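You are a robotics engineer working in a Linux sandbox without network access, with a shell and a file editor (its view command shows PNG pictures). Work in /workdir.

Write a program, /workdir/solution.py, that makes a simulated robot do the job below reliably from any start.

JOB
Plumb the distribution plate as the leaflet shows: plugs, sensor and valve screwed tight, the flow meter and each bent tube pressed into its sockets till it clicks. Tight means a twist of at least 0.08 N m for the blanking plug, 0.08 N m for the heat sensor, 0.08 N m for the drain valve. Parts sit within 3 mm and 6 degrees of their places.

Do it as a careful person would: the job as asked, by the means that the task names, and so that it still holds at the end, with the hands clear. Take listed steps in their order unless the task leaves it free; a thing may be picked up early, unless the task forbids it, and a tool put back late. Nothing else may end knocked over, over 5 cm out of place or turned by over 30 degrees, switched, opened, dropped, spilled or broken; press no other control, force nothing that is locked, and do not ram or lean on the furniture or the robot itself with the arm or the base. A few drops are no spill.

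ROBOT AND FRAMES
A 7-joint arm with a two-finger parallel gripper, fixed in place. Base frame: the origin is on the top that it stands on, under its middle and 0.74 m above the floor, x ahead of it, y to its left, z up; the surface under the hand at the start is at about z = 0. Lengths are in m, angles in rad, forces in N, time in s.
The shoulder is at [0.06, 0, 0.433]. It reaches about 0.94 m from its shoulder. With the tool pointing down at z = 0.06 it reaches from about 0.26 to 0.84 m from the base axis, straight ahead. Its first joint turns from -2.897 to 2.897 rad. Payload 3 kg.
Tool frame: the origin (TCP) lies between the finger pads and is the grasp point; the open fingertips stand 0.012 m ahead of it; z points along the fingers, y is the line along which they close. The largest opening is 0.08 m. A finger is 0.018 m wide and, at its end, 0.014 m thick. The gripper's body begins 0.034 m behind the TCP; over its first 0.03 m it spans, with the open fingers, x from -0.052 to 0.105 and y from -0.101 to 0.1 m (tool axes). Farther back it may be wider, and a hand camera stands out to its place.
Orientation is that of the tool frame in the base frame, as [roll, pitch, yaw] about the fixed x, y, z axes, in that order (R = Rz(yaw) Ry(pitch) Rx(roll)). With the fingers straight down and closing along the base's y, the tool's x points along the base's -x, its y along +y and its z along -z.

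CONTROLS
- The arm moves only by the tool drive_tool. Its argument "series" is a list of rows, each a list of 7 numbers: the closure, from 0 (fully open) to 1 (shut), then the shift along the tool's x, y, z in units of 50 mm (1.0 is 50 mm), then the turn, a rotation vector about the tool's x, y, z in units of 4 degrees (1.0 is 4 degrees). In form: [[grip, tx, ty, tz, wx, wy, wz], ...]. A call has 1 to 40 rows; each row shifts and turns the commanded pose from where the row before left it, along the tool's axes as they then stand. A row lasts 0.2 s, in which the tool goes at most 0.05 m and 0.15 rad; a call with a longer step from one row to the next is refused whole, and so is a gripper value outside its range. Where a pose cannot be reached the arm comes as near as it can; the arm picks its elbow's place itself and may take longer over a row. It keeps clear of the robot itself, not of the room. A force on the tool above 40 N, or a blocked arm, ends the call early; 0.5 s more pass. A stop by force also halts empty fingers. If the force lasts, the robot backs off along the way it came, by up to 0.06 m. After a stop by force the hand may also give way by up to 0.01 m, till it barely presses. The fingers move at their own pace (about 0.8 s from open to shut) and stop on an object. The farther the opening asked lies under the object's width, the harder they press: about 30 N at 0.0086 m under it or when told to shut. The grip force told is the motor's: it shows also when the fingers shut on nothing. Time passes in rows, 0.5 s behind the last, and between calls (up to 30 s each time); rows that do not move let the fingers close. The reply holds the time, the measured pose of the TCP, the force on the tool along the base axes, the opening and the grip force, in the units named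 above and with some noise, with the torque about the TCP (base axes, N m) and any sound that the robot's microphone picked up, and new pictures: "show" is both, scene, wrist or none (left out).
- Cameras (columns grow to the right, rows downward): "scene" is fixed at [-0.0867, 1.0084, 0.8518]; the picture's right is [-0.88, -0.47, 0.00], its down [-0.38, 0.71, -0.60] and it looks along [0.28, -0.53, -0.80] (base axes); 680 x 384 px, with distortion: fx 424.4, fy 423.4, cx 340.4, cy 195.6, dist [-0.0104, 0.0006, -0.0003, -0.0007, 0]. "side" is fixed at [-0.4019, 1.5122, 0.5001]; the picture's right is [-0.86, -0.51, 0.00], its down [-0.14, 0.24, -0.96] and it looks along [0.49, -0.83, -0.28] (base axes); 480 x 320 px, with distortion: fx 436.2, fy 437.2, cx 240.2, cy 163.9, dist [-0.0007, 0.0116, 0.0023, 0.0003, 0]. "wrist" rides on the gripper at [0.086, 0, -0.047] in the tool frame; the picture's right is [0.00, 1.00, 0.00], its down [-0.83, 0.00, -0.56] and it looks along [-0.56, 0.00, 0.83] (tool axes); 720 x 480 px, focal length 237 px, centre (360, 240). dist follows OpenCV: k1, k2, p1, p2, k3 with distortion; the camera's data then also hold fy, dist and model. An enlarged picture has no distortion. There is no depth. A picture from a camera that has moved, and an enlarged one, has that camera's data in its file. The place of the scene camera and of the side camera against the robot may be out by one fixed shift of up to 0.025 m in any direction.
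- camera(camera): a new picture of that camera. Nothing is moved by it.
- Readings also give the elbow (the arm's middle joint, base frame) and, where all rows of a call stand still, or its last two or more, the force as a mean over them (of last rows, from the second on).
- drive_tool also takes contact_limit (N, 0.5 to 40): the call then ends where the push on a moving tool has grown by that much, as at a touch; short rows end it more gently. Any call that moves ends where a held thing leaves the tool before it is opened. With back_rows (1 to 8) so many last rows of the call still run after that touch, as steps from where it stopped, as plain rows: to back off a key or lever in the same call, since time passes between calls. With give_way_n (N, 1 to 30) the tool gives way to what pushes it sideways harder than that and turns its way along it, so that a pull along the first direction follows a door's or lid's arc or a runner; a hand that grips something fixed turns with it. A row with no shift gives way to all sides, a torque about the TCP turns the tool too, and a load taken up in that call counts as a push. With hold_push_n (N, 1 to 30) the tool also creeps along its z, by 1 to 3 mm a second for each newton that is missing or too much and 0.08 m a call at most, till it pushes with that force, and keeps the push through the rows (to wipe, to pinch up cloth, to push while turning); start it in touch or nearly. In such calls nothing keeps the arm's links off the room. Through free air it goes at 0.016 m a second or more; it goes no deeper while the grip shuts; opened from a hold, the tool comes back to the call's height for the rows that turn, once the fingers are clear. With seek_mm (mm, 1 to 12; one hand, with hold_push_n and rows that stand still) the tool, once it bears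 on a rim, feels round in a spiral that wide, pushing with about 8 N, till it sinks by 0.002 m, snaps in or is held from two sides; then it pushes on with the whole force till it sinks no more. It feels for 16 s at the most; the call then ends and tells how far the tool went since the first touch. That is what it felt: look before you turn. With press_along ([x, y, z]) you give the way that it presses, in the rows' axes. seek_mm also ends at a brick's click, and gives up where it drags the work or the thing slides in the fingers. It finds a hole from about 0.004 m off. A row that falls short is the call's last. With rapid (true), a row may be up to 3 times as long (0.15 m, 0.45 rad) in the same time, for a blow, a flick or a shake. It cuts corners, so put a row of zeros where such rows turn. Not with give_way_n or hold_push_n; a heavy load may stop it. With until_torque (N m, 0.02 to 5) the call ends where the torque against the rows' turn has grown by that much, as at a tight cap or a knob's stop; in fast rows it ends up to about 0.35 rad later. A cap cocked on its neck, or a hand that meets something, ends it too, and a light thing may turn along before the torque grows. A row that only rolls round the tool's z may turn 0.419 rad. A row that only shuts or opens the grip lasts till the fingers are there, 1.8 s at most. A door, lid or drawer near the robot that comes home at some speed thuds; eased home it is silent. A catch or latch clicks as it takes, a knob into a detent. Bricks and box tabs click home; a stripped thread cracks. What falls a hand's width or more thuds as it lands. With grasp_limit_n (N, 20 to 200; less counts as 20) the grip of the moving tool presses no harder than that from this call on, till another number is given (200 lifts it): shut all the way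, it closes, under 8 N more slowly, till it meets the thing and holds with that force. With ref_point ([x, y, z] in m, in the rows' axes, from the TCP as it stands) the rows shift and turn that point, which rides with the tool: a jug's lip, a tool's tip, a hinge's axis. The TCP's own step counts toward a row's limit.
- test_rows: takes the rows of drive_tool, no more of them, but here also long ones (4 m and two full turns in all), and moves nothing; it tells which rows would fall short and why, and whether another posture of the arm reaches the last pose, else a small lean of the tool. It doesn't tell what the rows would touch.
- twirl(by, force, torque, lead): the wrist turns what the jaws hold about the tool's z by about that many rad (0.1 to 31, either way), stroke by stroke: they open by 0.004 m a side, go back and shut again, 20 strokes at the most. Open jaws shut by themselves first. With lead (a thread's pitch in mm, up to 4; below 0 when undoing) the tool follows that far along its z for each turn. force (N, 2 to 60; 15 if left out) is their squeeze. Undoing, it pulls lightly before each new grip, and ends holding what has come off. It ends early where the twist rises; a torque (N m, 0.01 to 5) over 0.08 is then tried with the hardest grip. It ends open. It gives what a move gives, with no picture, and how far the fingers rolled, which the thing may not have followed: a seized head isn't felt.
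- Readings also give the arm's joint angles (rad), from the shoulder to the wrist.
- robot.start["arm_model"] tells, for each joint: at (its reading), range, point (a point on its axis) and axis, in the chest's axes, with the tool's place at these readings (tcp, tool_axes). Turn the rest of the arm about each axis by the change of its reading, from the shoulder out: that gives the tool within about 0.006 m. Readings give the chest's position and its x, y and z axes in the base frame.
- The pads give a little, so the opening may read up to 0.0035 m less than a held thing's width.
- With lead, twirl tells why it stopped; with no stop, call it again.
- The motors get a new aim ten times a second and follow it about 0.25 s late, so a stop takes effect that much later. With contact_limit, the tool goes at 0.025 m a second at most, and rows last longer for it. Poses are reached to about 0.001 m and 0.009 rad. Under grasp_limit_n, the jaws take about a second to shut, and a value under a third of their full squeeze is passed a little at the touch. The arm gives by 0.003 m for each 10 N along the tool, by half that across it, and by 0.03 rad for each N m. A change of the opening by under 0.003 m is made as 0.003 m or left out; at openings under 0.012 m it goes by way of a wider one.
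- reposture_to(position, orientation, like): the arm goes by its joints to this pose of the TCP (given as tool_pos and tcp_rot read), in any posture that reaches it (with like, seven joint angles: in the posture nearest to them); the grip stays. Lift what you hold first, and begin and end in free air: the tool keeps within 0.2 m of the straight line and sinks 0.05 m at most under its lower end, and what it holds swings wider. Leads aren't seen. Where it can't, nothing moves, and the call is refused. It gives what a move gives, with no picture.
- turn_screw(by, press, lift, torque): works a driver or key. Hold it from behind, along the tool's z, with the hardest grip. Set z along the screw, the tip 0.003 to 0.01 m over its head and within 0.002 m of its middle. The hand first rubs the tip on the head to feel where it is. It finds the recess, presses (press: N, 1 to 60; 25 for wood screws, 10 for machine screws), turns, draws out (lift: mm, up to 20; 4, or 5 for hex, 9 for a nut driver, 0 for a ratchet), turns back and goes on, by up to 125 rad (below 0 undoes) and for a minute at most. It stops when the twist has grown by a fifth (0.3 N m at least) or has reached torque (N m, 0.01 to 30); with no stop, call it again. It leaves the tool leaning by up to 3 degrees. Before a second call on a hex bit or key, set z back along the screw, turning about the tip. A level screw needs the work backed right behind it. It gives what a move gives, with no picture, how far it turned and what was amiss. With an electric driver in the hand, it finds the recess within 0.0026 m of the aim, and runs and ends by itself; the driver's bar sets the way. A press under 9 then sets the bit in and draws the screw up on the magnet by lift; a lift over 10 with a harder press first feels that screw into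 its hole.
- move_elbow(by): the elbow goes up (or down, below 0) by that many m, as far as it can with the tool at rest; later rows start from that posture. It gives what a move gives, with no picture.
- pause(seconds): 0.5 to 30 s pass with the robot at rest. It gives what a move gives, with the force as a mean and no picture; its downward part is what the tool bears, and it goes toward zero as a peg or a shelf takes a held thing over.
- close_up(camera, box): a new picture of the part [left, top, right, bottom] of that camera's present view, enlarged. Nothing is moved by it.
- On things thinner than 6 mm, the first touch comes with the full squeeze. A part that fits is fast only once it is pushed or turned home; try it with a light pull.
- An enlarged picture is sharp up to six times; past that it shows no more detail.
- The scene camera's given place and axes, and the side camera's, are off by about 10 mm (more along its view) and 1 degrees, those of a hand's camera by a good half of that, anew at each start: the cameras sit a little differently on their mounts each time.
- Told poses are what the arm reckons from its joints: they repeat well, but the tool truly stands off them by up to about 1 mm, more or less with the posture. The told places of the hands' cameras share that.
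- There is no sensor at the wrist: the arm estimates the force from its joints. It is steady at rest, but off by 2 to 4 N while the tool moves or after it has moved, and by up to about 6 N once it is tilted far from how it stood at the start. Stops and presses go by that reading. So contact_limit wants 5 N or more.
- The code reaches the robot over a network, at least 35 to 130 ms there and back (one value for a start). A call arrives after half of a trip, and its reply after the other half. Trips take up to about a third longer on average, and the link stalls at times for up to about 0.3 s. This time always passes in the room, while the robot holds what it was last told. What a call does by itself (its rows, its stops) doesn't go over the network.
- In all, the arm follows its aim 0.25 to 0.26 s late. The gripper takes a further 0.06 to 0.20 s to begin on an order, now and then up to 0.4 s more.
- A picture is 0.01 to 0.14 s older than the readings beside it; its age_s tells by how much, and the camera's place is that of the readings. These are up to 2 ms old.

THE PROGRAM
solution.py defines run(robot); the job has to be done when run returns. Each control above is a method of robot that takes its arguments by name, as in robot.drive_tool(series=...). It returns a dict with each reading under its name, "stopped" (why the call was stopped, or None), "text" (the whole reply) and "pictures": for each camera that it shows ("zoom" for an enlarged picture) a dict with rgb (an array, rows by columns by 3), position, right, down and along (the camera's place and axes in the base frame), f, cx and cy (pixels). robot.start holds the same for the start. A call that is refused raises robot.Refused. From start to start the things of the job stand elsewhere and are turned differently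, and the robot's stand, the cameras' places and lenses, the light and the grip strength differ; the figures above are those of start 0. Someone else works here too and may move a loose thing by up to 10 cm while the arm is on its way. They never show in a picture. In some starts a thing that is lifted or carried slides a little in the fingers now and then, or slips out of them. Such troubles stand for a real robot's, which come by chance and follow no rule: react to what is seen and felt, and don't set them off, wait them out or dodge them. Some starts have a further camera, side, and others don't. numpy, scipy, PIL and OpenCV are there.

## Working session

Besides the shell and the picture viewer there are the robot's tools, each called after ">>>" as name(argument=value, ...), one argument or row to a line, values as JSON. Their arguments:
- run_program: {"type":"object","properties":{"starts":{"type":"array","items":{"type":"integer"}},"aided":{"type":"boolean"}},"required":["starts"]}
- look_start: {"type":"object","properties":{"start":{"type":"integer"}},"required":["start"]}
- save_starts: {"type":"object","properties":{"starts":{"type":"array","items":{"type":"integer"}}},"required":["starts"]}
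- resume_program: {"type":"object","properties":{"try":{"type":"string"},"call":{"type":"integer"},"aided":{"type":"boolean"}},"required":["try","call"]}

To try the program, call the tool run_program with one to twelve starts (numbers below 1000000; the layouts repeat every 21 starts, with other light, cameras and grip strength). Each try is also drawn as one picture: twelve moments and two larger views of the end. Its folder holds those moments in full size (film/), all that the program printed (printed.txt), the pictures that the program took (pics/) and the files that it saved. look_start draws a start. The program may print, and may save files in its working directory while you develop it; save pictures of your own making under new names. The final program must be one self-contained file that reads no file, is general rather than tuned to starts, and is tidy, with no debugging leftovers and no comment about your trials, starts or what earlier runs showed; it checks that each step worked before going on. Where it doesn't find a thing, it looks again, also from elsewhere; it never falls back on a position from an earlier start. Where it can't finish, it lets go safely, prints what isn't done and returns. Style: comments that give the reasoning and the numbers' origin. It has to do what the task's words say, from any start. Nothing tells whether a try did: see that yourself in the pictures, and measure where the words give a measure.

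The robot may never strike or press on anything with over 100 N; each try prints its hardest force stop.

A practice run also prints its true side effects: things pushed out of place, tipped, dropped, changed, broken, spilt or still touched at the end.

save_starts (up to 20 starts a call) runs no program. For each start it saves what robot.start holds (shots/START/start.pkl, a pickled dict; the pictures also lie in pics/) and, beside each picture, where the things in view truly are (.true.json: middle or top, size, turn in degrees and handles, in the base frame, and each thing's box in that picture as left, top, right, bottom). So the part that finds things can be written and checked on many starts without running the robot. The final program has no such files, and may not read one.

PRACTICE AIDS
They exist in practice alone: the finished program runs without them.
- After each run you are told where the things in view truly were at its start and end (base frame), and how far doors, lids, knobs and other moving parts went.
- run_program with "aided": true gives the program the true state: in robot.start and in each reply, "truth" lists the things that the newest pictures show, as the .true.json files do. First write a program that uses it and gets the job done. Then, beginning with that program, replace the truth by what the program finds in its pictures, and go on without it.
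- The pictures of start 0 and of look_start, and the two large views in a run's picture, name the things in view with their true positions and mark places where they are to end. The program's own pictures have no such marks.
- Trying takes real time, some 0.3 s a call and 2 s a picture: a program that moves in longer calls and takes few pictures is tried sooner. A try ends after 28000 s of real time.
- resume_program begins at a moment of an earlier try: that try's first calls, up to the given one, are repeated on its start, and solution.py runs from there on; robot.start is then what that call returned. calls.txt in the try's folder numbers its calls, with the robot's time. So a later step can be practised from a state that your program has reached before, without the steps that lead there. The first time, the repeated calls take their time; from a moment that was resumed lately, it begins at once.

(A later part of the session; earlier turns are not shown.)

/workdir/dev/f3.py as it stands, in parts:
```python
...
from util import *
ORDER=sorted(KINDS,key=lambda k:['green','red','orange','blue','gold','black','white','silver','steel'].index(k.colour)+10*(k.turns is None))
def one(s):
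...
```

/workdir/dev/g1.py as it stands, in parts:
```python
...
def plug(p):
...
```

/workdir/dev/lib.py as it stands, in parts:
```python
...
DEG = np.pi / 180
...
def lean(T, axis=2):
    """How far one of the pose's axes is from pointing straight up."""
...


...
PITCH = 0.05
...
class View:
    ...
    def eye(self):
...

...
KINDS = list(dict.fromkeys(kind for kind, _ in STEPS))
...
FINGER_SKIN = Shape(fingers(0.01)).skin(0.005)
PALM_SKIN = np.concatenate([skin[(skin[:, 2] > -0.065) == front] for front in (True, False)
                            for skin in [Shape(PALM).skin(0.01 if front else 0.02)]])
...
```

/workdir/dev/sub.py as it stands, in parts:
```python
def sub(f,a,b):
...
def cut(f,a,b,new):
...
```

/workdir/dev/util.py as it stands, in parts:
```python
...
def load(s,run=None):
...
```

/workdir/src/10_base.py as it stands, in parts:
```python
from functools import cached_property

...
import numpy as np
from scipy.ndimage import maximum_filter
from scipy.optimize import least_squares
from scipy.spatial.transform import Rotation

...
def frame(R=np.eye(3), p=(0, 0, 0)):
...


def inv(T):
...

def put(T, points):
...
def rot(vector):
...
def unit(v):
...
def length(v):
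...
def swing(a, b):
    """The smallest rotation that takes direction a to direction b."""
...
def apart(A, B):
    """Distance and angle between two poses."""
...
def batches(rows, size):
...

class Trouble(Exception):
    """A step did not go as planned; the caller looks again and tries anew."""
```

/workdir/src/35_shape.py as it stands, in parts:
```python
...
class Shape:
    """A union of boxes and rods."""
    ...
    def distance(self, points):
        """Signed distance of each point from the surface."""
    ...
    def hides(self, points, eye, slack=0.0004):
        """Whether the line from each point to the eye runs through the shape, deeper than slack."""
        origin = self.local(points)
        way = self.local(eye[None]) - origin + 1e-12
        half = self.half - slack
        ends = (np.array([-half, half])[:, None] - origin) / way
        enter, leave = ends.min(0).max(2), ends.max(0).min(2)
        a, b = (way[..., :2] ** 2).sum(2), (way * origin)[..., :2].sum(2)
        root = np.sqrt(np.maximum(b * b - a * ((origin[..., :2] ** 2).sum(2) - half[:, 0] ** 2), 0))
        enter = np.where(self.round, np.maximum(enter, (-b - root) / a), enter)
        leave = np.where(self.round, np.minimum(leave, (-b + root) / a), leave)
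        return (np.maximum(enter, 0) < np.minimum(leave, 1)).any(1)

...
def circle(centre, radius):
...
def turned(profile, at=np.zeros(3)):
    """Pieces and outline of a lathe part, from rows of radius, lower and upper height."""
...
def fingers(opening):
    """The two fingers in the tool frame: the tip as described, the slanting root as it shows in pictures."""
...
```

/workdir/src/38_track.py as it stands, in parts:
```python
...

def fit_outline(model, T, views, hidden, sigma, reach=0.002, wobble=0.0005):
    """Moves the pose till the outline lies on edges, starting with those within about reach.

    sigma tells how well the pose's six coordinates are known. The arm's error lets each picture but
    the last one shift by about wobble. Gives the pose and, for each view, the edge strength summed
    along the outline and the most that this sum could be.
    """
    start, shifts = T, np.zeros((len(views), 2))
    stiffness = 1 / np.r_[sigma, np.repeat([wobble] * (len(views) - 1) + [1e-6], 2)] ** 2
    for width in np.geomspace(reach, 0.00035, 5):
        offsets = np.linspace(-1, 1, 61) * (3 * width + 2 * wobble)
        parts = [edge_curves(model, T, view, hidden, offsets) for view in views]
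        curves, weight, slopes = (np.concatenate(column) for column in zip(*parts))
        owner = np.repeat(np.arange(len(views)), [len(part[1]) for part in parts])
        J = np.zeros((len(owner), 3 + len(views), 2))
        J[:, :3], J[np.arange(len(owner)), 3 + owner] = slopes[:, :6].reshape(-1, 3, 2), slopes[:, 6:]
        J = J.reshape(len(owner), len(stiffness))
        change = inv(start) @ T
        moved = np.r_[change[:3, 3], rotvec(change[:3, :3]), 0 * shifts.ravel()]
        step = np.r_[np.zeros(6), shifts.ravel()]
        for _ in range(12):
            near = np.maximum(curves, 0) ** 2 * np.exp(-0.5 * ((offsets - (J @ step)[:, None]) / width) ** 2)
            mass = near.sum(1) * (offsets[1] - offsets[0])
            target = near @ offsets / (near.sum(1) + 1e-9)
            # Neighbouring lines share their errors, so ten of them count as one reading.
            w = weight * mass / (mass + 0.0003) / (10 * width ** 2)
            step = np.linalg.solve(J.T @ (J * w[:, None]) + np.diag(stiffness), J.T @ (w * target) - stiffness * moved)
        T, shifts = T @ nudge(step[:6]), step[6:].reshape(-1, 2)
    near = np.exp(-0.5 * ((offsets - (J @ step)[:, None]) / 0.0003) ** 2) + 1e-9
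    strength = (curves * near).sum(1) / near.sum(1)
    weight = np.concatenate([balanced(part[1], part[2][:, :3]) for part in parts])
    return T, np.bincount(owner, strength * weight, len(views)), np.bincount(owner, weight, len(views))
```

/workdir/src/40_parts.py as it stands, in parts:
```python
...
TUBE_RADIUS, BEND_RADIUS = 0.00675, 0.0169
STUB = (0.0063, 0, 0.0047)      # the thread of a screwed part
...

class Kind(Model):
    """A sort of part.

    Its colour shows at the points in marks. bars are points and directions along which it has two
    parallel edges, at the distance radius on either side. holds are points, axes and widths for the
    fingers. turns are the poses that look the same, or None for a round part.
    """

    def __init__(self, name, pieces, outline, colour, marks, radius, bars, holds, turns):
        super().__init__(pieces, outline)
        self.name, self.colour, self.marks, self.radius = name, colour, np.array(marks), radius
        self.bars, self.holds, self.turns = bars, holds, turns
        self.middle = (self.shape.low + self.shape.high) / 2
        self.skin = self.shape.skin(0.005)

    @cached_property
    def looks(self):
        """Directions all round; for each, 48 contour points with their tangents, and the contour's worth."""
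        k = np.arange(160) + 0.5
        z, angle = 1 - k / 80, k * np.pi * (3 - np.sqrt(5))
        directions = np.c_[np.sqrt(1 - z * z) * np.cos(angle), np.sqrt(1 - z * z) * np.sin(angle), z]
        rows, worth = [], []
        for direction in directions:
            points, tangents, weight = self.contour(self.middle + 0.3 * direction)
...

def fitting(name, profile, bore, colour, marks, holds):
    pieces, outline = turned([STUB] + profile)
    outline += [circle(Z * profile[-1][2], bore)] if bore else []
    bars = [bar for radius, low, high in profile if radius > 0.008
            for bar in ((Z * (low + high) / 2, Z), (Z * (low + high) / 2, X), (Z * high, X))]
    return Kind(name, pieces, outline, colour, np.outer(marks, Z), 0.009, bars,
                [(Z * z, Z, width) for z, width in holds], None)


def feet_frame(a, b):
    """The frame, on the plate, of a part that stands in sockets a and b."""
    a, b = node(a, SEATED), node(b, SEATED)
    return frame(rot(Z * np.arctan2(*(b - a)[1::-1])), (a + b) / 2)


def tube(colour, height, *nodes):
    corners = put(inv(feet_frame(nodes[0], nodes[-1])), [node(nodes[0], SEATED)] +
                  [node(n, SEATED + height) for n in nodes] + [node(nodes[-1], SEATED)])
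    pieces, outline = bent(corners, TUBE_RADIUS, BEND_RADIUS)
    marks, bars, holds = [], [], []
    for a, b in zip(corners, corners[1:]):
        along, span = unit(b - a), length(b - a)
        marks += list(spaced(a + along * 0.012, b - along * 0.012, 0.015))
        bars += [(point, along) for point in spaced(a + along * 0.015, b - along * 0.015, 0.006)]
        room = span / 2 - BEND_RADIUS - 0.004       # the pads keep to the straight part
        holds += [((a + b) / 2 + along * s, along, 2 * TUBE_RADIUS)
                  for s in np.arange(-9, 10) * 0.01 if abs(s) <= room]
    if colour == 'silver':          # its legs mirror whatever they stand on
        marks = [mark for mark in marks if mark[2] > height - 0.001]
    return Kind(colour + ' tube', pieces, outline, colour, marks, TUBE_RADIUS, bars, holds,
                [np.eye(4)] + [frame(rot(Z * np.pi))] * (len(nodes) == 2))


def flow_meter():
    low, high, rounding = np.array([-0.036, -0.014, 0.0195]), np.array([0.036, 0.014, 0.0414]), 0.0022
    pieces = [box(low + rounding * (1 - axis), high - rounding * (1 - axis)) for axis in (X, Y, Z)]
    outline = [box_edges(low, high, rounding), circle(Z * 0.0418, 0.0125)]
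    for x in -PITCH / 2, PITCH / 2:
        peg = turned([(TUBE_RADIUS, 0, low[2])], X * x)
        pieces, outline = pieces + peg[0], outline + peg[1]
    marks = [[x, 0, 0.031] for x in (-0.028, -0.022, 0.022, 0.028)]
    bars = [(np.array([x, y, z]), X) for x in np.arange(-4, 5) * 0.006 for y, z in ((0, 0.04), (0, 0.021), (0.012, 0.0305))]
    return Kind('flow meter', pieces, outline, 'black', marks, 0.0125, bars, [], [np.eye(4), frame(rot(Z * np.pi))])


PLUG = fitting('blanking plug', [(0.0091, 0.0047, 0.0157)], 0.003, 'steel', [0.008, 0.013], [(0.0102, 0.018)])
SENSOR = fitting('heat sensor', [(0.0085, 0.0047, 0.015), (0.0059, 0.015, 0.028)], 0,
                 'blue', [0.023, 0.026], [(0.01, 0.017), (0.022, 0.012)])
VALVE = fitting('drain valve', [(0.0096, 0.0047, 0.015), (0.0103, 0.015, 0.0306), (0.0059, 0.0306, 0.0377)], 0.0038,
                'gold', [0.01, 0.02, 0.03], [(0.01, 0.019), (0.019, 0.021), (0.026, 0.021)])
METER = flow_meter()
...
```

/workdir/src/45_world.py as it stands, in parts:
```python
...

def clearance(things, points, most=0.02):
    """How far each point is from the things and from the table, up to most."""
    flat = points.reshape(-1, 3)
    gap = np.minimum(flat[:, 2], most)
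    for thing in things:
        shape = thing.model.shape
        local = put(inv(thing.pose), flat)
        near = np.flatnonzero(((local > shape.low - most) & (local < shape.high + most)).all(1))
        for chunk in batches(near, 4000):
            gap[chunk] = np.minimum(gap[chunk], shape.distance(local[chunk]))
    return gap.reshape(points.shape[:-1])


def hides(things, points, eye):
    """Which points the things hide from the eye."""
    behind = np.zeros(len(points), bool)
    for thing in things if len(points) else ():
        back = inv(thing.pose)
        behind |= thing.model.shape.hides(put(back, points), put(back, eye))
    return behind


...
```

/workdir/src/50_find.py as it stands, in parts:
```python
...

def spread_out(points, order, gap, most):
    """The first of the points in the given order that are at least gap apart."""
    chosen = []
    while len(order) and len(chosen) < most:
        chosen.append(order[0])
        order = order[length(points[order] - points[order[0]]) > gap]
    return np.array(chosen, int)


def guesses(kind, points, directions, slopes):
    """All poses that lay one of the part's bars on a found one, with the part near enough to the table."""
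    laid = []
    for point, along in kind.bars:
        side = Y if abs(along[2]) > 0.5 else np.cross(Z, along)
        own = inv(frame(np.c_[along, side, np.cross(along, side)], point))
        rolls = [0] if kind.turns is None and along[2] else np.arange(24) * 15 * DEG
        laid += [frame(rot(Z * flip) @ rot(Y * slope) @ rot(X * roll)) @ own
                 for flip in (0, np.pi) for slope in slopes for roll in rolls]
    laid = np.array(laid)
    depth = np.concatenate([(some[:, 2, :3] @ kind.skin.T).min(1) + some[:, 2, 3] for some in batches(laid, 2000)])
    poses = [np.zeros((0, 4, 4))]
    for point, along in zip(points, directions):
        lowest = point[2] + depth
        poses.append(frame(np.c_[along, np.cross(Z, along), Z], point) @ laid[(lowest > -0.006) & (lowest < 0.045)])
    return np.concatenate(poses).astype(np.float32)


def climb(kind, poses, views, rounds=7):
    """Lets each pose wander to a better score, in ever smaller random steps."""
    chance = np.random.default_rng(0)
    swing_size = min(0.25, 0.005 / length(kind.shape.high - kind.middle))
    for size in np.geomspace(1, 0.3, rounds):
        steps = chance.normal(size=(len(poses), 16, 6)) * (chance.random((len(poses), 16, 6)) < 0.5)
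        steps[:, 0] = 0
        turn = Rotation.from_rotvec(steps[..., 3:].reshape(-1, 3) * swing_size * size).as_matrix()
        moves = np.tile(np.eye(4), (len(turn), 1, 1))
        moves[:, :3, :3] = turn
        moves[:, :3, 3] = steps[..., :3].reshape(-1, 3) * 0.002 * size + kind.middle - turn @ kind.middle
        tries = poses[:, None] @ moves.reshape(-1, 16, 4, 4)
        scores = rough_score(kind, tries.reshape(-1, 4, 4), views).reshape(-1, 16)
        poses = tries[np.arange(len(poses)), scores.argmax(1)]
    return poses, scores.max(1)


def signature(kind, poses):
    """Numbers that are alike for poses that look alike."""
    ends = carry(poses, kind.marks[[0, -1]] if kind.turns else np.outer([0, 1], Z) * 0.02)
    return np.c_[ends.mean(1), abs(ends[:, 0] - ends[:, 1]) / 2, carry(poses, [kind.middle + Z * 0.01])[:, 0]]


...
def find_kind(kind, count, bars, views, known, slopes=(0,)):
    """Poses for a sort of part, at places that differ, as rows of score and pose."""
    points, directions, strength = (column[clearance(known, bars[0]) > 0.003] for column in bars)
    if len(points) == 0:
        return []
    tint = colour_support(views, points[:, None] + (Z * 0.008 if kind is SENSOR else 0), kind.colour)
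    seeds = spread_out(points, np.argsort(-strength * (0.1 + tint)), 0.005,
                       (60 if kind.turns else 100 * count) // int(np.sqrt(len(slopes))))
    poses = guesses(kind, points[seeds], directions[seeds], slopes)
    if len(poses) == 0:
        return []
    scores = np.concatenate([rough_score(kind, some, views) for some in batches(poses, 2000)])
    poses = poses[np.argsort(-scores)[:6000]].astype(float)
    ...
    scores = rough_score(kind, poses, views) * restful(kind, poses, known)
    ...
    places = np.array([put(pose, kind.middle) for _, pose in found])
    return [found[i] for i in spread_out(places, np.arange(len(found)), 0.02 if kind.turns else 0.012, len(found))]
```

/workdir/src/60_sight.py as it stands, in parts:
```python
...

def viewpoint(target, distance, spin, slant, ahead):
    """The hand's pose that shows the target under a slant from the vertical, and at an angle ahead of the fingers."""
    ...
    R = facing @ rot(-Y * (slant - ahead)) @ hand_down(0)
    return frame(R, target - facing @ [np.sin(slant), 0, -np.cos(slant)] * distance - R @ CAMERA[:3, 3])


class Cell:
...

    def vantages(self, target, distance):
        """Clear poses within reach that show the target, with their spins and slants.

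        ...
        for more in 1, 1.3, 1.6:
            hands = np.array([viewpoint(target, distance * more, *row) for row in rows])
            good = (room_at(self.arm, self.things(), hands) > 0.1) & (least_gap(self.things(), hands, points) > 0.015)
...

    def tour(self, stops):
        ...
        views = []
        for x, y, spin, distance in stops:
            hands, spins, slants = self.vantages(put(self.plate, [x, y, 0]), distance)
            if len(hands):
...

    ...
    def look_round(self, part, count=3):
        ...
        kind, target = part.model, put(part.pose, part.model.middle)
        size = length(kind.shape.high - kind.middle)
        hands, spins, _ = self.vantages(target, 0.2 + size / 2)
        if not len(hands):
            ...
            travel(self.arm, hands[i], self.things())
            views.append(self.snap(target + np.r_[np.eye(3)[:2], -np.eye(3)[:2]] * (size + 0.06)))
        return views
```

```bash
cd /workdir; cat dev/e4.py; cut -c1-330 runs/015_start1/printed.txt | head -50; cut -c1-200 runs/017_start6/printed.txt | head -40
```

```text
def run(robot):
    a=Arm(robot)
    def inhand(name,box=[360-75,255,360+75,355]):
        out.append((name,pack(snap(robot,a,box),a)))
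    def tr(name):
        r=robot.camera(camera='wrist')
        print('   truth',[(t['centre'],t['yaw'],t['tilt'],t['foot_top_z']) for t in r['truth'] if t['name']==name])
    for name,xy,top,gz,port,spin in (('blanking plug',(.451,.322),.016,.021,(5,3),0),('heat sensor',(.449,.27),.029,.021,(2,0),0),('drain valve',(.226,.284),.038,.027,(5,0),0)):
        a.grip(0.035)
        G=hd([*xy,gz],spin)
        a.reposture(shifted(G,Z*0.15))
        a.follow([shifted(G,Z*0.03)],rest=2)
        a.follow([G],step=0.01,rest=2); say(a,'down')
        a.grip(0); say(a,'shut'); inhand('shut')
        a.follow([shifted(G,Z*0.13)],rest=2); say(a,'up')
        P=hd(put(plate,node(port,PORT_TOP))+Z*(gz+0.006))
        a.reposture(shifted(P,Z*0.1));inhand('up')
        a.follow([shifted(P,Z*0.02)],step=0.02);a.follow([P],step=0.005,rest=3); say(a,'over'); print(err6(a,P)); inhand('over')
        for k in range(9):
            a.follow([shifted(P,-Z*0.0015*(k+1))],rest=3); say(a,'step')
            if a.force[2]>8: break
        inhand('touch'); tr(name)
        for k in range(8):
            r=a.note(robot.twirl(by=3.2,lead=1.0,torque=0.15),anew=True); say(a,'tw %.2f %d'%(r['fingers rolled'],r['strokes'])); tr(name)
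            if k==0: inhand('twirl')
            if r['stopped']: break
        inhand('twirl2')
        a.opening=0.03
        a.follow([shifted(a.aim,Z*0.1)])
    pickle.dump(dict(out=out,mount=mount,plate=plate),open('data.pkl','wb'))
down t 7.7 p [439.  129.7  41.6] F [0.49 0.37 1.14] T [-0.11  0.09  0.02] w 50.0 gf 0.1 stop None {}
shut t 9.4 p [439.  129.7  41.7] F [0.32 0.34 1.34] T [-0.11  0.07  0.02] w 27.6 gf 32.1 stop None {}
out t 11.1 p [439.  129.9  71.1] F [-0.88  0.27 -1.79] T [-0.07 -0.13  0.07] w 27.6 gf 31.9 stop None {}
up t 12.7 p [438.1 130.4 191.3] F [-0.22  1.83 -2.93] T [-0.23 -0.04  0.  ] w 27.6 gf 32.6 stop None {}
over t 18.7 p [345.4 404.9  85.8] F [ 0.22 -0.8   0.25] T [ 0.09 -0.12 -0.01] w 27.6 gf 31.8 stop None {}
[ 0.4  -0.1   0.3  -0.    1.59  3.8 ]
   truth [([0.345, 0.406, 0.066], -90.0, 2, [0.043, 0.088])]
   0 [345.5 405.   83.2] [ 0.   -0.43  0.94] None []
   1 [345.3 405.1  81.7] [0.39 0.48 1.19] None []
   2 [345.2 405.2  79.7] [-1.11 -0.53  1.28] None []
   3 [344.7 405.1  78.7] [-2.74 -1.21  4.07] None []
   4 [345.  405.1  75.3] [0.05 0.85 0.03] None []
   5 [344.6 405.1  73.2] [ 0.76  2.08 -0.44] None []
   6 [344.6 405.   71.5] [0.62 2.19 0.64] None []
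   7 [344.7 404.9  71.3] [-0.03  0.76  4.03] None []
   8 [344.9 404.9  70.7] [-1.11 -0.94  9.05] None []
   9 [345.  404.9  70.3] [-1.91 -1.96 13.69] None []
   10 [344.9 405.   70. ] [-2.92 -3.16 16.97] None []
   11 [344.9 404.1  69.1] [-4.52 -8.16 19.68] None ['heard: snap']
   12 [344.9 404.1  69.1] [ -4.21 -10.28  24.33] None []
   13 [344.9 404.1  69.1] [ -5.14 -12.04  29.47] None []
dict_keys(['stopped', 'text', 't', 'tool_pos', 'tcp_rot', 'ft_force', 'mean force', 'ft_torque', 'grip_width', 'gripper_force', 'joint angles', 'elbow', "joints allow a turn about the tool's z of", 'chest position', 'chest axes', 'truth', 'pictures'])
   truth [([0.345, 0.405, 0.049], -90.0, 0, [0.028, 0.071])]
pull t 36.4 p [345.  403.8  69. ] F [ 0.16  2.39 -4.8 ] T [ 0.01 -0.15 -0.15] w 27.5 gf 31.9 stop None {}
pull t 37.6 p [345.  403.8  69. ] F [  1.27   3.47 -10.78] T [ 0.02 -0.14 -0.16] w 27.5 gf 31.9 stop None {}
   truth [([0.345, 0.405, 0.049], -90.0, 0, [0.028, 0.07])]
down t 48.4 p [310.6 249.6  45.6] F [3.34 0.59 1.99] T [-0.01  0.34  0.06] w 34.5 gf 0.1 stop None {}
shut t 49.6 p [310.6 249.5  45.6] F [3.34 0.46 2.19] T [-0.01  0.32  0.08] w 13.2 gf 32.4 stop None {}
out t 51.3 p [310.6 249.6  75.3] F [-0.02 -0.18 -1.47] T [ 0.05 -0.01 -0.04] w 13.1 gf 31.5 stop None {}
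up t 52.8 p [309.7 250.3 195.6] F [-0.54 -0.3  -1.05] T [-0.14 -0.15 -0.06] w 13.1 gf 31.6 stop None {}
over t 58.9 p [345.6 554.1  88.3] F [-0.35 -0.65 -0.01] T [ 0.03 -0.05  0.23] w 13.1 gf 31.7 stop None {}
[ 0.6  -0.9   0.8   3.   -1.59  4.79]
   truth [([0.346, 0.554, 0.071], 90.0, 1, [0.046, 0.096])]
   0 [345.5 554.   86.1] [-0.11 -0.15  0.2 ] None []
   1 [345.6 554.7  83.8] [0.22 0.48 0.99] None []
   2 [345.4 554.7  81.9] [0.22 0.82 0.52] None []
   3 [345.3 554.8  81. ] [-0.12  0.    3.07] None []
   4 [345.2 555.   80.8] [-0.54 -1.2   6.83] None []
   5 [345.2 555.   80.7] [-1.8  -3.91 11.77] None []
   6 [345.1 555.   80.6] [-3.04 -6.1  16.1 ] None []
   7 [345.1 555.1  80.5] [-5.01 -6.24 19.87] None []
   8 [345.1 555.1  80.5] [-5.75 -7.54 22.42] None []
   9 [345.6 555.4  80.3] [-5.97 -9.18 25.94] None []
   10 [345.  554.9  69.5] [-1.88 -3.07  9.79] None ['heard: snap']
   11 [344.9 554.7  69.5] [-2.48 -5.39 14.49] None []
   12 [344.9 554.7  69.4] [-2.81 -6.45 17.34] None []
   13 [344.9 554.6  69.4] [ -6.21 -10.65  22.95] None []
   14 [344.9 554.6  69.4] [ -7.42 -12.79  27.55] None []
   15 [344.9 554.6  69.3] [ -8.44 -14.82  32.01] None []
dict_keys(['stopped', 'text', 't', 'tool_pos', 'tcp_rot', 'ft_force', 'mean force', 'ft_torque', 'grip_width', 'gripper_force', 'joint angles', 'elbow', "joints allow a turn about the tool's z of", 'chest position', 'chest axes', 'truth', 'pictures'])
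t: 98.4
tool_pos: [0.5563, 0.0395, 0.1529]
tcp_rot: [3.14, 0.436, -0.213]
ft_force: [-0.3, 0.9, 0.5]
ft_torque: [-0.09, 0.11, 0.17]
grip_width: 0.0801
gripper_force: 0.0
joint angles: [0.04, 0.538, 0.007, 2.058, 0.124, 0.976, -2.974]
elbow: [0.2918, 0.01, 0.6618]
joints allow a turn about the tool's z of: [5.585, -1.396]
the wrist leant on something, up to 23 N
chest position: [0.0001, -0.0, 0.4329]
chest axes: [[1.0, 0.0, 0.0001], [0.0, 1.0, 0.0], [-0.0001, 0.0, 1.0]]
hardest press of base, trunk or arm so far: 50 N
stops so far: 2
stopped in row 14: the arm was blocked (hand on something outside); the commanded pose is now the measured one
[0.5  0.08 0.15 0.12 0.42 2.85]
```

```bash
cd /workdir/dev; python3 -c "
from util import *
A=pickle.load(open('close_e,plug.pkl','rb'))
for k in KINDS:
    R=[r for r in A if r[1]==k.name]
    U=[r for r in R if r[5]==0]
    print(k.name,len(R),'t',np.mean([r[4] for r in R]).round(1),'lean upright',np.percentile([lean(r[6])/DEG for r in U],[50,80,100]),'tilts',[(r[0],r[5],round(r[7]['foot_top_z'][0]*1e3)) for r in R if r[5]],'levels',sorted({r[7]['foot_top_z'][0] for r in U}))
"
```

```text
blanking plug 60 t 0.8 lean upright [1.23 2.11 8.11] tilts [(27, 90, -2), (29, 65, -5), (36, 23, -2)] levels [0.0, 0.005]
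drain valve 18 t 1.2 lean upright [0.33 0.55 2.67] tilts [(32, 18, 1), (36, 90, -3)] levels [0.0, 0.005]
heat sensor 20 t 0.9 lean upright [1.05 1.93 3.77] tilts [] levels [0.0, 0.005]
flow meter 20 t 1.4 lean upright [0.71 3.96 7.65] tilts [(21, 90, 0), (22, 2, 0), (23, 90, 0), (27, 90, 0), (30, 90, 0), (31, 90, 0), (33, 24, -3), (35, 90, 0), (36, 2, 0), (38, 90, 0)] levels [0.0]
blue tube 20 t 1.9 lean upright [0.81 1.89 2.78] tilts [(25, 3, 0), (39, 4, 0)] levels [0.0, 0.004]
white tube 20 t 1.6 lean upright [0.75 1.26 4.9 ] tilts [] levels [0.0, 0.004]
red tube 20 t 1.5 lean upright [ 0.96  1.61 13.25] tilts [] levels [0.0, 0.004]
green tube 20 t 3.1 lean upright [0.38 0.93 1.49] tilts [] levels [0.0, 0.004]
gold tube 20 t 2.6 lean upright [0.35 0.77 1.23] tilts [(30, 3, -1), (33, 3, 0)] levels [0.0, 0.004]
silver tube 20 t 3.2 lean upright [0.38 0.58 0.98] tilts [] levels [0.004]
orange tube 20 t 3.7 lean upright [0.93 3.58 6.25] tilts [(26, 56, -39), (31, 77, -28), (32, 65, -48)] levels [0.004]
```

```bash
cd /workdir/dev; cat > s1.py <<'EOF'
from sub import *
# shapes: one eye for each point
sub('src/35_shape.py','way = self.local(eye[None]) - origin + 1e-12','way = self.local(eye.reshape(-1, 3)) - origin + 1e-12')
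sub('src/35_shape.py','"""Whether the line from each point to the eye runs through','"""Whether the line from each point to the eye (or to its own) runs through')
# world: distances without the table
cut('src/45_world.py','def clearance(','def hides(','''def distance(things, points, most=0.02):
    """How far each point is from the things, up to most."""
    flat = points.reshape(-1, 3)
    gap = np.full(len(flat), float(most))
    for thing in things:
        shape = thing.model.shape
        local = put(inv(thing.pose), flat)
        near = np.flatnonzero(((local > shape.low - most) & (local < shape.high + most)).all(1))
        for chunk in batches(near, 4000):
            gap[chunk] = np.minimum(gap[chunk], shape.distance(local[chunk]))
    return gap.reshape(points.shape[:-1])


def clearance(things, points, most=0.02):
    """How far each point is from the things and from the table, up to most."""
    return np.minimum(distance(things, points, most), points[..., 2])


''')
sub('src/60_sight.py','def viewpoint(target, distance,','def viewpoint(target, away,')
sub('src/60_sight.py','* distance - R @','* away - R @')
sub('src/60_sight.py','def vantages(self, target, distance)','def vantages(self, target, away)')
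sub('src/60_sight.py','distance * more','away * more')
sub('src/60_sight.py','for x, y, spin, distance in stops','for x, y, spin, away in stops')
sub('src/60_sight.py','[x, y, 0]), distance)','[x, y, 0]), away)')
# tracker: uncertainty about a pivot
sub('src/38_track.py','def fit_outline(model, T, views, hidden, sigma, reach=0.002, wobble=0.0005):','def fit_outline(model, T, views, hidden, sigma, reach=0.002, wobble=0.0005, pivot=np.eye(4)):')
cut('src/38_track.py',"    sigma tells how well","    for width in",'''    sigma tells how well the pose's six coordinates are known, in the frame pivot of the model. The
    arm's error lets each picture but the last one shift by about wobble. Gives the pose and, for each
    view, the edge strength summed along the outline and the most that this sum could be.
    """
    start, shifts = T, np.zeros((len(views), 2))
    back = pivot[:3, :3].T
    in_pivot = np.block([[back, back @ np.cross(pivot[:3, 3], np.eye(3))], [0 * back, back]])
    stiffness = block_diag(in_pivot.T / np.square(sigma) @ in_pivot,
                           np.diag(np.repeat([wobble] * (len(views) - 1) + [1e-6], 2) ** -2))
''')
sub('src/38_track.py','np.diag(stiffness), J.T @ (w * target) - stiffness * moved)','stiffness, J.T @ (w * target) - stiffness @ moved)')
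sub('src/10_base.py','from scipy.ndimage','from scipy.linalg import block_diag\nfrom scipy.ndimage')
sub('src/10_base.py','from scipy.spatial.transform','from scipy.spatial import ConvexHull\nfrom scipy.spatial.transform')
sub('src/10_base.py','from functools import cached_property','from collections import namedtuple\nfrom functools import cached_property')
# parts
cut('src/40_parts.py','class Kind(Model):','    @cached_property','''ROUGH = 1.0                     # the cost of a hold in which the part will shift as the fingers close


class Kind(Model):
    """A sort of part.

    Its colour shows at the points in marks. bars are points and directions along which it has two
    parallel edges, at the distance radius on either side. holds are frames, widths and costs for the
    fingers. turns are the poses that look the same; a part with one foot is round and screwed in.
    """

    def __init__(self, name, pieces, outline, colour, marks, radius, bars, holds, feet, turns):
        super().__init__(pieces, outline)
        self.name, self.colour, self.marks, self.radius = name, colour, np.array(marks), radius
        self.bars, self.holds, self.feet, self.screwed = bars, holds, np.array(feet), len(feet) == 1
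        self.turns = np.array([frame(rot(Z * 2 * np.pi * k / turns)) for k in range(turns)])
        self.middle = (self.shape.low + self.shape.high) / 2
        self.size = length(self.shape.high - self.middle)
        self.skin = self.shape.skin(0.005)

    @cached_property
    def rests(self):
        """The poses in which it stays on a table, from the most upright on.

        These are the faces of its hull from which its weight would have to rise to tip by 7 degrees.
        """
        faces = ConvexHull(self.skin).equations
        downs, height = faces[:, :3], -faces[:, 3] - faces[:, :3] @ self.skin.mean(0)
        faces = faces[height <= np.where(downs @ downs.T > np.cos(7 * DEG), height, np.inf).min(1)]
        if self.screwed:
            faces[:, :2] = np.outer(length(faces[:, :2]), [0, 1])
        faces = faces[spread_out(faces[:, :3], np.argsort(faces[:, 2]), 0.3, len(faces))]
        return [frame(swing(face[:3] + 1e-9 * Y, -Z), -Z * face[3]) for face in faces]

''')
cut('src/40_parts.py','def fitting(','def feet_frame','''def hold(point, axis, across, width, cost=0.0):
    """A hold: the fingers close across, and the part may still roll about the axis."""
    return frame(np.c_[axis, across, np.cross(axis, across)], point), width, cost


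def fitting(name, profile, bore, colour, marks, waists):
    pieces, outline = turned([STUB] + profile)
    outline += [circle(Z * profile[-1][2], bore)] if bore else []
    bars = [bar for radius, low, high in profile if radius > 0.008
            for bar in ((Z * (low + high) / 2, Z), (Z * (low + high) / 2, X), (Z * high, X))]
    holds = [hold(Z * z, Z, X, width) for z, width in waists]
    # In a narrow gap the fingers can only close along the gap, however the part lies.
    skin = Shape(pieces).skin(0.002)
    for slant in np.array([-90, -68, -45, -22, 22, 45, 68, 90]) * DEG:
        across, _, axis = rot(Y * slant).T
        low, high = (skin @ across).min(), (skin @ across).max()
        holds.append(hold(axis * (skin @ axis).mean() + across * (low + high) / 2, axis, across, high - low, ROUGH))
    return Kind(name, pieces, outline, colour, np.outer(marks, Z), 0.009, bars, holds, [np.zeros(3)], 24)


''')
cut('src/40_parts.py',"        holds += [((a + b) / 2","    if colour == 'silver'",'''        side = unit(np.cross(along, Z if abs(along[2]) < 0.5 else corners[1] - corners[-2]))
        holds += [hold((a + b) / 2 + along * s, along, rot(along * roll) @ side, 2 * TUBE_RADIUS)
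                  for s in np.arange(-9, 10) * 0.01 if abs(s) <= room for roll in np.arange(48) * 7.5 * DEG]
''')
sub('src/40_parts.py','''bars, holds,
                [np.eye(4)] + [frame(rot(Z * np.pi))] * (len(nodes) == 2))''','''bars, holds, corners[[0, -1]],
                2 if len(nodes) == 2 else 1)''')
sub('src/40_parts.py',"    return Kind('flow meter', pieces, outline, 'black', marks, 0.0125, bars, [], [np.eye(4), frame(rot(Z * np.pi))])",
'''    middle, (long, wide, thick) = (low + high) / 2, high - low
    holds = [row for side in (1, -1) for row in
             [hold(middle + X * x + Z * z, X, Y * side, wide) for x in np.arange(-2, 3) * 0.012 for z in (0, 0.005)] +
             [hold(middle, Y, X * side, long, 0.2), hold(middle, X, Z * side, thick, 0.2)]]
    return Kind('flow meter', pieces, outline, 'black', marks, 0.0125, bars, holds, np.outer([-0.5, 0.5], X * PITCH), 2)''')
sub('src/40_parts.py','[(0.0102, 0.018)])','[(0.009, 0.018), (0.012, 0.018)])')
sub('src/40_parts.py','[(0.01, 0.017), (0.022, 0.012)])','[(0.009, 0.017), (0.012, 0.017), (0.022, 0.012)])')
sub('src/40_parts.py','[(0.01, 0.019), (0.019, 0.021), (0.026, 0.021)])','[(0.018, 0.0206), (0.022, 0.0206), (0.026, 0.0206)])')
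# finder
cut('src/50_find.py','def spread_out(','def guesses(','')
sub('src/10_base.py','class Trouble(','''def spread_out(points, order, gap, most):
    """The first of the points in the given order that are at least gap apart."""
    chosen = []
    while len(order) and len(chosen) < most:
        chosen.append(order[0])
        order = order[length(points[order] - points[order[0]]) > gap]
    return np.array(chosen, int)


class Trouble(''')
sub('src/50_find.py','kind.turns is None and along[2]','kind.screwed and along[2]')
sub('src/50_find.py','0.005 / length(kind.shape.high - kind.middle)','0.005 / kind.size')
sub('src/50_find.py','kind.marks[[0, -1]] if kind.turns else np.outer([0, 1], Z) * 0.02','np.outer([0, 0.02], Z) if kind.screwed else kind.marks[[0, -1]]')
sub('src/50_find.py','(60 if kind.turns else 100 * count)','(100 * count if kind.screwed else 60)')
sub('src/50_find.py','0.02 if kind.turns else 0.012','0.012 if kind.screwed else 0.02')
sub('src/60_sight.py','''        size = length(kind.shape.high - kind.middle)
        hands, spins, _ = self.vantages(target, 0.2 + size / 2)''','''        hands, spins, _ = self.vantages(target, 0.2 + kind.size / 2)''')
sub('src/60_sight.py','(size + 0.06)','(kind.size + 0.06)')
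for f in 'f3.py',: 
    s=open(f).read().replace('k.turns is None','k.screwed');open(f,'w').write(s)
EOF
python3 s1.py; cd ..; ./build.sh; cd dev; python3 -c "
from util import *
for k in KINDS:
    t=time.time();R=k.rests
    print(k.name,len(k.holds),len(k.skin),[(round(lean(r)/DEG),np.round(-r[2,:3],2).tolist(),round(r[2,3]*1e3,1)) for r in R],round(time.time()-t,2))
p=np.random.randn(3);w=np.random.randn(3);print(np.cross(p,np.eye(3))@w,np.cross(w,p))
print(len(FINGER_SKIN),len(PALM_SKIN))
"
```

```text
blanking plug 10 114 [(0, [-0.0, 0.0, -1.0], np.float64(-0.0)), (56, [-0.0, 0.83, -0.55], np.float64(5.0)), (90, [-0.0, 1.0, -0.0], np.float64(8.9)), (180, [0.0, 0.0, 1.0], np.float64(15.7))] 0.0
drain valve 11 290 [(0, [-0.0, 0.0, -1.0], np.float64(0.0)), (52, [-0.0, 0.79, -0.61], np.float64(4.7)), (85, [-0.0, 1.0, -0.09], np.float64(8.9)), (121, [0.0, 0.86, 0.51], np.float64(24.4)), (180, [0.0, 0.0, 1.0], np.float64(37.7))] 0.0
heat sensor 11 170 [(0, [-0.0, 0.0, -1.0], np.float64(-0.0)), (62, [-0.0, 0.88, -0.47], np.float64(5.3)), (90, [-0.0, 1.0, -0.0], np.float64(8.4)), (180, [0.0, 0.0, 1.0], np.float64(28.0))] 0.0
flow meter 24 618 [(0, [-0.0, 0.0, -1.0], np.float64(-0.0)), (65, [-0.48, 0.77, -0.42], np.float64(17.9)), (65, [0.48, 0.77, -0.42], np.float64(17.9)), (65, [0.48, -0.77, -0.42], np.float64(17.9)), (65, [-0.48, -0.77, -0.42], np.float64(17.9)), (67, [-0.79, -0.49, -0.38], np.float64(25.7)), (67, [0.79, -0.49, -0.38], np.float64(25.7)), (67, [0.79, 0.49, -0.38], np.float64(25.7)), (67, [-0.79, 0.49, -0.38], np.float64(25.7)), (71, [-0.0, 0.94, -0.33], np.float64(6.0)), (71, [-0.0, -0.94, -0.33], np.float64(6.0)), (78, [0.98, 0.0, -0.21], np.float64(30.7)), (78, [-0.98, 0.0, -0.21], np.float64(30.7)), (90, [-0.0, -1.0, -0.0], np.float64(14.0)), (90, [0.71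, 0.71, 0.0], np.float64(33.8)), (90, [0.71, -0.71, 0.0], np.float64(33.8)), (90, [-0.0, 1.0, -0.0], np.float64(14.0)), (90, [-0.71, -0.71, 0.0], np.float64(33.8)), (90, [-0.71, 0.71, -0.0], np.float64(33.8)), (125, [-0.58, -0.58, 0.58], np.float64(50.2)), (125, [-0.58, 0.58, 0.58], np.float64(50.2)), (125, [0.58, 0.58, 0.58], np.float64(50.2)), (125, [0.58, -0.58, 0.58], np.float64(50.2)), (135, [-0.71, 0.0, 0.71], np.float64(53.2)), (135, [0.0, -0.71, 0.71], np.float64(37.6)), (135, [0.0, 0.71, 0.71], np.float64(37.6)), (135, [0.71, 0.0, 0.71], np.float64(53.2)), (180, [0.0, 0.0, 1.0], np.float64(41.4))] 0.0
blue tube 240 788 [(0, [-0.0, 0.0, -1.0], np.float64(0.0)), (90, [-0.0, 1.0, -0.0], np.float64(6.4)), (90, [-0.0, -1.0, -0.0], np.float64(6.4)), (98, [-0.84, -0.53, 0.13], np.float64(51.7)), (98, [-0.84, 0.53, 0.13], np.float64(51.7)), (98, [0.84, -0.53, 0.13], np.float64(51.7)), (98, [0.84, 0.53, 0.13], np.float64(51.7)), (99, [-0.99, 0.0, 0.16], np.float64(59.4)), (99, [0.99, 0.0, 0.16], np.float64(59.4)), (117, [-0.89, 0.0, 0.45], np.float64(63.2)), (117, [0.89, 0.0, 0.45], np.float64(63.2)), (120, [-0.69, -0.52, 0.5], np.float64(55.5)), (120, [-0.69, 0.52, 0.5], np.float64(55.5)), (120, [0.69, 0.52, 0.5], np.float64(55.5)), (120, [0.69, -0.52, 0.5], np.float64(55.5)), (122, [-0.0, -0.85, 0.53], np.float64(27.8)), (122, [0.0, 0.85, 0.53], np.float64(27.8)), (135, [-0.71, 0.0, 0.71], np.float64(63.0)), (135, [0.71, 0.0, 0.71], np.float64(63.0)), (139, [-0.39, -0.53, 0.76], np.float64(51.3)), (139, [-0.39, 0.53, 0.76], np.float64(51.3)), (139, [0.39, -0.53, 0.76], np.float64(51.3)), (139, [0.39, 0.53, 0.76], np.float64(51.3)), (148, [0.0, 0.53, 0.85], np.float64(40.9)), (148, [0.0, -0.53, 0.85], np.float64(40.9)), (153, [-0.45, 0.0, 0.89], np.float64(59.0)), (153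, [0.45, 0.0, 0.89], np.float64(59.0)), (180, [0.0, 0.0, 1.0], np.float64(46.7))] 0.0
white tube 144 716 [(0, [-0.0, 0.0, -1.0], np.float64(0.0)), (90, [-0.0, -1.0, -0.0], np.float64(6.4)), (90, [0.0, 1.0, -0.0], np.float64(6.4)), (98, [-0.84, -0.53, 0.13], np.float64(39.4)), (98, [0.84, 0.53, 0.13], np.float64(39.4)), (98, [-0.84, 0.53, 0.13], np.float64(39.4)), (98, [0.84, -0.53, 0.13], np.float64(39.4)), (99, [-0.99, 0.0, 0.16], np.float64(45.0)), (99, [0.99, 0.0, 0.16], np.float64(45.0)), (117, [0.89, 0.0, 0.45], np.float64(50.2)), (117, [-0.89, 0.0, 0.45], np.float64(50.2)), (120, [-0.69, 0.52, 0.5], np.float64(45.4)), (120, [0.69, 0.52, 0.5], np.float64(45.4)), (120, [0.69, -0.52, 0.5], np.float64(45.4)), (120, [-0.69, -0.52, 0.5], np.float64(45.4)), (122, [-0.0, -0.85, 0.53], np.float64(27.8)), (122, [0.0, 0.85, 0.53], np.float64(27.8)), (135, [0.71, 0.0, 0.71], np.float64(52.7)), (135, [-0.71, 0.0, 0.71], np.float64(52.7)), (139, [0.39, -0.53, 0.76], np.float64(45.6)), (139, [0.39, 0.53, 0.76], np.float64(45.6)), (139, [-0.39, -0.53, 0.76], np.float64(45.6)), (139, [-0.39, 0.53, 0.76], np.float64(45.6)), (148, [-0.0, -0.53, 0.85], np.float64(40.9)), (148, [0.0, 0.53, 0.85], np.float64(40.9)), (153, [-0.45, 0.0, 0.89], np.float64(52.3)), (153, [0.45, 0.0, 0.89], np.float64(52.3)), (180, [0.0, 0.0, 1.0], np.float64(46.7))] 0.0
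red tube 48 668 [(0, [-0.0, 0.0, -1.0], np.float64(0.0)), (90, [-0.0, -1.0, -0.0], np.float64(6.4)), (90, [-0.0, 1.0, -0.0], np.float64(6.4)), (98, [-0.84, -0.53, 0.13], np.float64(30.7)), (98, [-0.84, 0.53, 0.13], np.float64(30.7)), (98, [0.84, -0.53, 0.13], np.float64(30.7)), (98, [0.84, 0.53, 0.13], np.float64(30.7)), (99, [-0.99, 0.0, 0.16], np.float64(34.8)), (99, [0.99, 0.0, 0.16], np.float64(34.8)), (117, [-0.89, 0.0, 0.45], np.float64(40.9)), (117, [0.89, 0.0, 0.45], np.float64(40.9)), (120, [-0.69, -0.52, 0.5], np.float64(38.3)), (120, [-0.69, 0.52, 0.5], np.float64(38.3)), (120, [0.69, -0.52, 0.5], np.float64(38.3)), (120, [0.69, 0.52, 0.5], np.float64(38.3)), (122, [0.0, 0.85, 0.53], np.float64(27.8)), (122, [0.0, -0.85, 0.53], np.float64(27.8)), (135, [0.71, 0.0, 0.71], np.float64(45.4)), (135, [-0.71, 0.0, 0.71], np.float64(45.4)), (139, [0.39, -0.53, 0.76], np.float64(41.6)), (139, [-0.39, 0.53, 0.76], np.float64(41.6)), (139, [-0.39, -0.53, 0.76], np.float64(41.6)), (139, [0.39, 0.53, 0.76], np.float64(41.6)), (148, [0.0, -0.53, 0.85], np.float64(40.9)), (148, [0.0, 0.53, 0.85], np.float64(40.9)), (153, [0.45, 0.0, 0.89], np.float64(47.6)), (153, [-0.45, 0.0, 0.89], np.float64(47.6)), (180, [0.0, 0.0, 1.0], np.float64(46.7))] 0.0
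green tube 816 1040 [(0, [-0.0, 0.0, -1.0], np.float64(0.0)), (90, [-0.0, -1.0, -0.0], np.float64(6.4)), (90, [0.0, 1.0, -0.0], np.float64(6.4)), (98, [-0.84, 0.53, 0.13], np.float64(79.0)), (98, [0.84, 0.53, 0.13], np.float64(79.0)), (98, [-0.84, -0.53, 0.13], np.float64(79.0)), (98, [0.84, -0.53, 0.13], np.float64(79.0)), (99, [-0.99, 0.0, 0.16], np.float64(91.6)), (99, [0.99, 0.0, 0.16], np.float64(91.6)), (117, [-0.89, 0.0, 0.45], np.float64(99.1)), (117, [0.89, 0.0, 0.45], np.float64(99.1)), (120, [0.69, 0.52, 0.5], np.float64(86.6)), (120, [-0.69, -0.52, 0.5], np.float64(86.6)), (120, [-0.69, 0.52, 0.5], np.float64(86.6)), (120, [0.69, -0.52, 0.5], np.float64(86.6)), (122, [-0.0, -0.85, 0.53], np.float64(39.3)), (122, [0.0, 0.85, 0.53], np.float64(39.3)), (135, [0.71, 0.0, 0.71], np.float64(99.1)), (135, [-0.71, 0.0, 0.71], np.float64(99.1)), (139, [-0.39, -0.53, 0.76], np.float64(79.2)), (139, [0.39, -0.53, 0.76], np.float64(79.2)), (139, [-0.39, 0.53, 0.76], np.float64(79.2)), (139, [0.39, 0.53, 0.76], np.float64(79.2)), (148, [-0.0, -0.53, 0.85], np.float64(59.6)), (148, [-0.0, 0.53, 0.85], np.float64(59.6)), (153, [-0.45, 0.0, 0.89], np.float64(91.8)), (153, [0.45, 0.0, 0.89], np.float64(91.8)), (180, [-0.0, 0.0, 1.0], np.float64(68.7))] 0.0
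gold tube 624 932 [(0, [-0.0, 0.0, -1.0], np.float64(-0.0)), (90, [0.0, -1.0, -0.0], np.float64(6.4)), (90, [-0.0, 1.0, -0.0], np.float64(6.4)), (98, [-0.84, 0.53, 0.13], np.float64(59.6)), (98, [-0.84, -0.53, 0.13], np.float64(59.6)), (98, [0.84, -0.53, 0.13], np.float64(59.6)), (98, [0.84, 0.53, 0.13], np.float64(59.6)), (99, [-0.99, 0.0, 0.16], np.float64(68.7)), (99, [0.99, 0.0, 0.16], np.float64(68.7)), (117, [0.89, 0.0, 0.45], np.float64(78.5)), (117, [-0.89, 0.0, 0.45], np.float64(78.5)), (120, [0.69, 0.52, 0.5], np.float64(70.6)), (120, [-0.69, 0.52, 0.5], np.float64(70.6)), (120, [0.69, -0.52, 0.5], np.float64(70.6)), (120, [-0.69, -0.52, 0.5], np.float64(70.6)), (122, [-0.0, 0.85, 0.53], np.float64(39.3)), (122, [0.0, -0.85, 0.53], np.float64(39.3)), (135, [-0.71, 0.0, 0.71], np.float64(82.8)), (135, [0.71, 0.0, 0.71], np.float64(82.8)), (139, [-0.39, -0.53, 0.76], np.float64(70.2)), (139, [0.39, 0.53, 0.76], np.float64(70.2)), (139, [-0.39, 0.53, 0.76], np.float64(70.2)), (139, [0.39, -0.53, 0.76], np.float64(70.2)), (148, [-0.0, 0.53, 0.85], np.float64(59.6)), (148, [-0.0, -0.53, 0.85], np.float64(59.6)), (153, [-0.45, 0.0, 0.89], np.float64(81.3)), (153, [0.45, 0.0, 0.89], np.float64(81.3)), (180, [-0.0, 0.0, 1.0], np.float64(68.7))] 0.0
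silver tube 1104 1196 [(0, [-0.0, 0.0, -1.0], np.float64(-0.0)), (90, [0.0, -1.0, -0.0], np.float64(6.4)), (90, [-0.0, 1.0, -0.0], np.float64(6.4)), (98, [-0.84, 0.53, 0.13], np.float64(91.3)), (98, [0.84, -0.53, 0.13], np.float64(91.3)), (98, [-0.84, -0.53, 0.13], np.float64(91.3)), (98, [0.84, 0.53, 0.13], np.float64(91.3)), (99, [-0.99, 0.0, 0.16], np.float64(106.0)), (99, [0.99, 0.0, 0.16], np.float64(106.0)), (117, [0.89, 0.0, 0.45], np.float64(119.0)), (117, [-0.89, 0.0, 0.45], np.float64(119.0)), (120, [0.69, 0.52, 0.5], np.float64(105.3)), (120, [-0.69, -0.52, 0.5], np.float64(105.3)), (120, [-0.69, 0.52, 0.5], np.float64(105.3)), (120, [0.69, -0.52, 0.5], np.float64(105.3)), (122, [-0.0, -0.85, 0.53], np.float64(50.9)), (122, [-0.0, 0.85, 0.53], np.float64(50.9)), (135, [-0.71, 0.0, 0.71], np.float64(122.5)), (135, [0.71, 0.0, 0.71], np.float64(122.5)), (139, [-0.39, -0.53, 0.76], np.float64(100.1)), (139, [0.39, 0.53, 0.76], np.float64(100.1)), (139, [-0.39, 0.53, 0.76], np.float64(100.1)), (139, [0.39, -0.53, 0.76], np.float64(100.1)), (148, [-0.0, 0.53, 0.85], np.float64(78.3)), (148, [0.0, -0.53, 0.85], np.float64(78.3)), (153, [-0.45, 0.0, 0.89], np.float64(116.4)), (153, [0.45, 0.0, 0.89], np.float64(116.4)), (180, [0.0, 0.0, 1.0], np.float64(90.7))] 0.0
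orange tube 768 1270 [(0, [-0.0, 0.0, -1.0], np.float64(0.0)), (65, [-0.0, 0.9, -0.43], np.float64(5.8)), (72, [-0.3, 0.9, -0.32], np.float64(23.2)), (81, [0.3, 0.94, -0.15], np.float64(23.3)), (85, [-0.52, 0.85, -0.08], np.float64(48.7)), (86, [-0.81, 0.58, -0.06], np.float64(52.0)), (89, [-0.01, 1.0, -0.02], np.float64(44.1)), (94, [-0.0, -1.0, 0.07], np.float64(11.2)), (98, [-0.85, -0.52, 0.13], np.float64(62.8)), (98, [0.52, -0.85, 0.13], np.float64(44.4)), (98, [0.99, 0.0, 0.14], np.float64(71.2)), (99, [-0.52, -0.84, 0.16], np.float64(46.2)), (99, [0.84, -0.52, 0.16], np.float64(64.0)), (103, [-0.24, 0.94, 0.23], np.float64(69.2)), (104, [0.43, 0.87, 0.23], np.float64(50.8)), (107, [-0.86, 0.43, 0.29], np.float64(78.8)), (112, [-0.5, 0.78, 0.37], np.float64(83.7)), (117, [-0.48, -0.75, 0.45], np.float64(65.3)), (117, [0.75, -0.48, 0.45], np.float64(80.8)), (120, [-0.77, -0.38, 0.5], np.float64(86.4)), (120, [0.38, -0.77, 0.5], np.float64(64.6)), (121, [0.04, 0.85, 0.52], np.float64(82.6)), (121, [0.38, 0.76, 0.52], np.float64(72.0)), (122, [0.85, 0.07, 0.53], np.float64(92.1)), (122, [-0.69, 0.49, 0.53], np.float64(94.3)), (130, [-0.23, 0.73, 0.64], np.float64(95.5)), (135, [0.59, -0.4, 0.7], np.float64(91.7)), (135, [-0.4, -0.59, 0.7], np.float64(80.9)), (139, [-0.64, -0.11, 0.76], np.float64(101.3)), (139, [0.11, -0.64, 0.76], np.float64(71.5)), (141, [-0.56, 0.28, 0.78], np.float64(103.7)), (143, [0.56, 0.22, 0.8], np.float64(99.7)), (148, [0.24, 0.47, 0.85], np.float64(91.5)), (150, [-0.29, 0.4, 0.87], np.float64(104.5)), (153, [0.36, -0.28, 0.89], np.float64(95.7)), (153, [-0.28, -0.36, 0.89], np.float64(91.2)), (171, [0.07, 0.15, 0.99], np.float64(93.9))] 0.0
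[-0.01 -0.15 -0.25] [-0.01 -0.15 -0.25]
488 975
```

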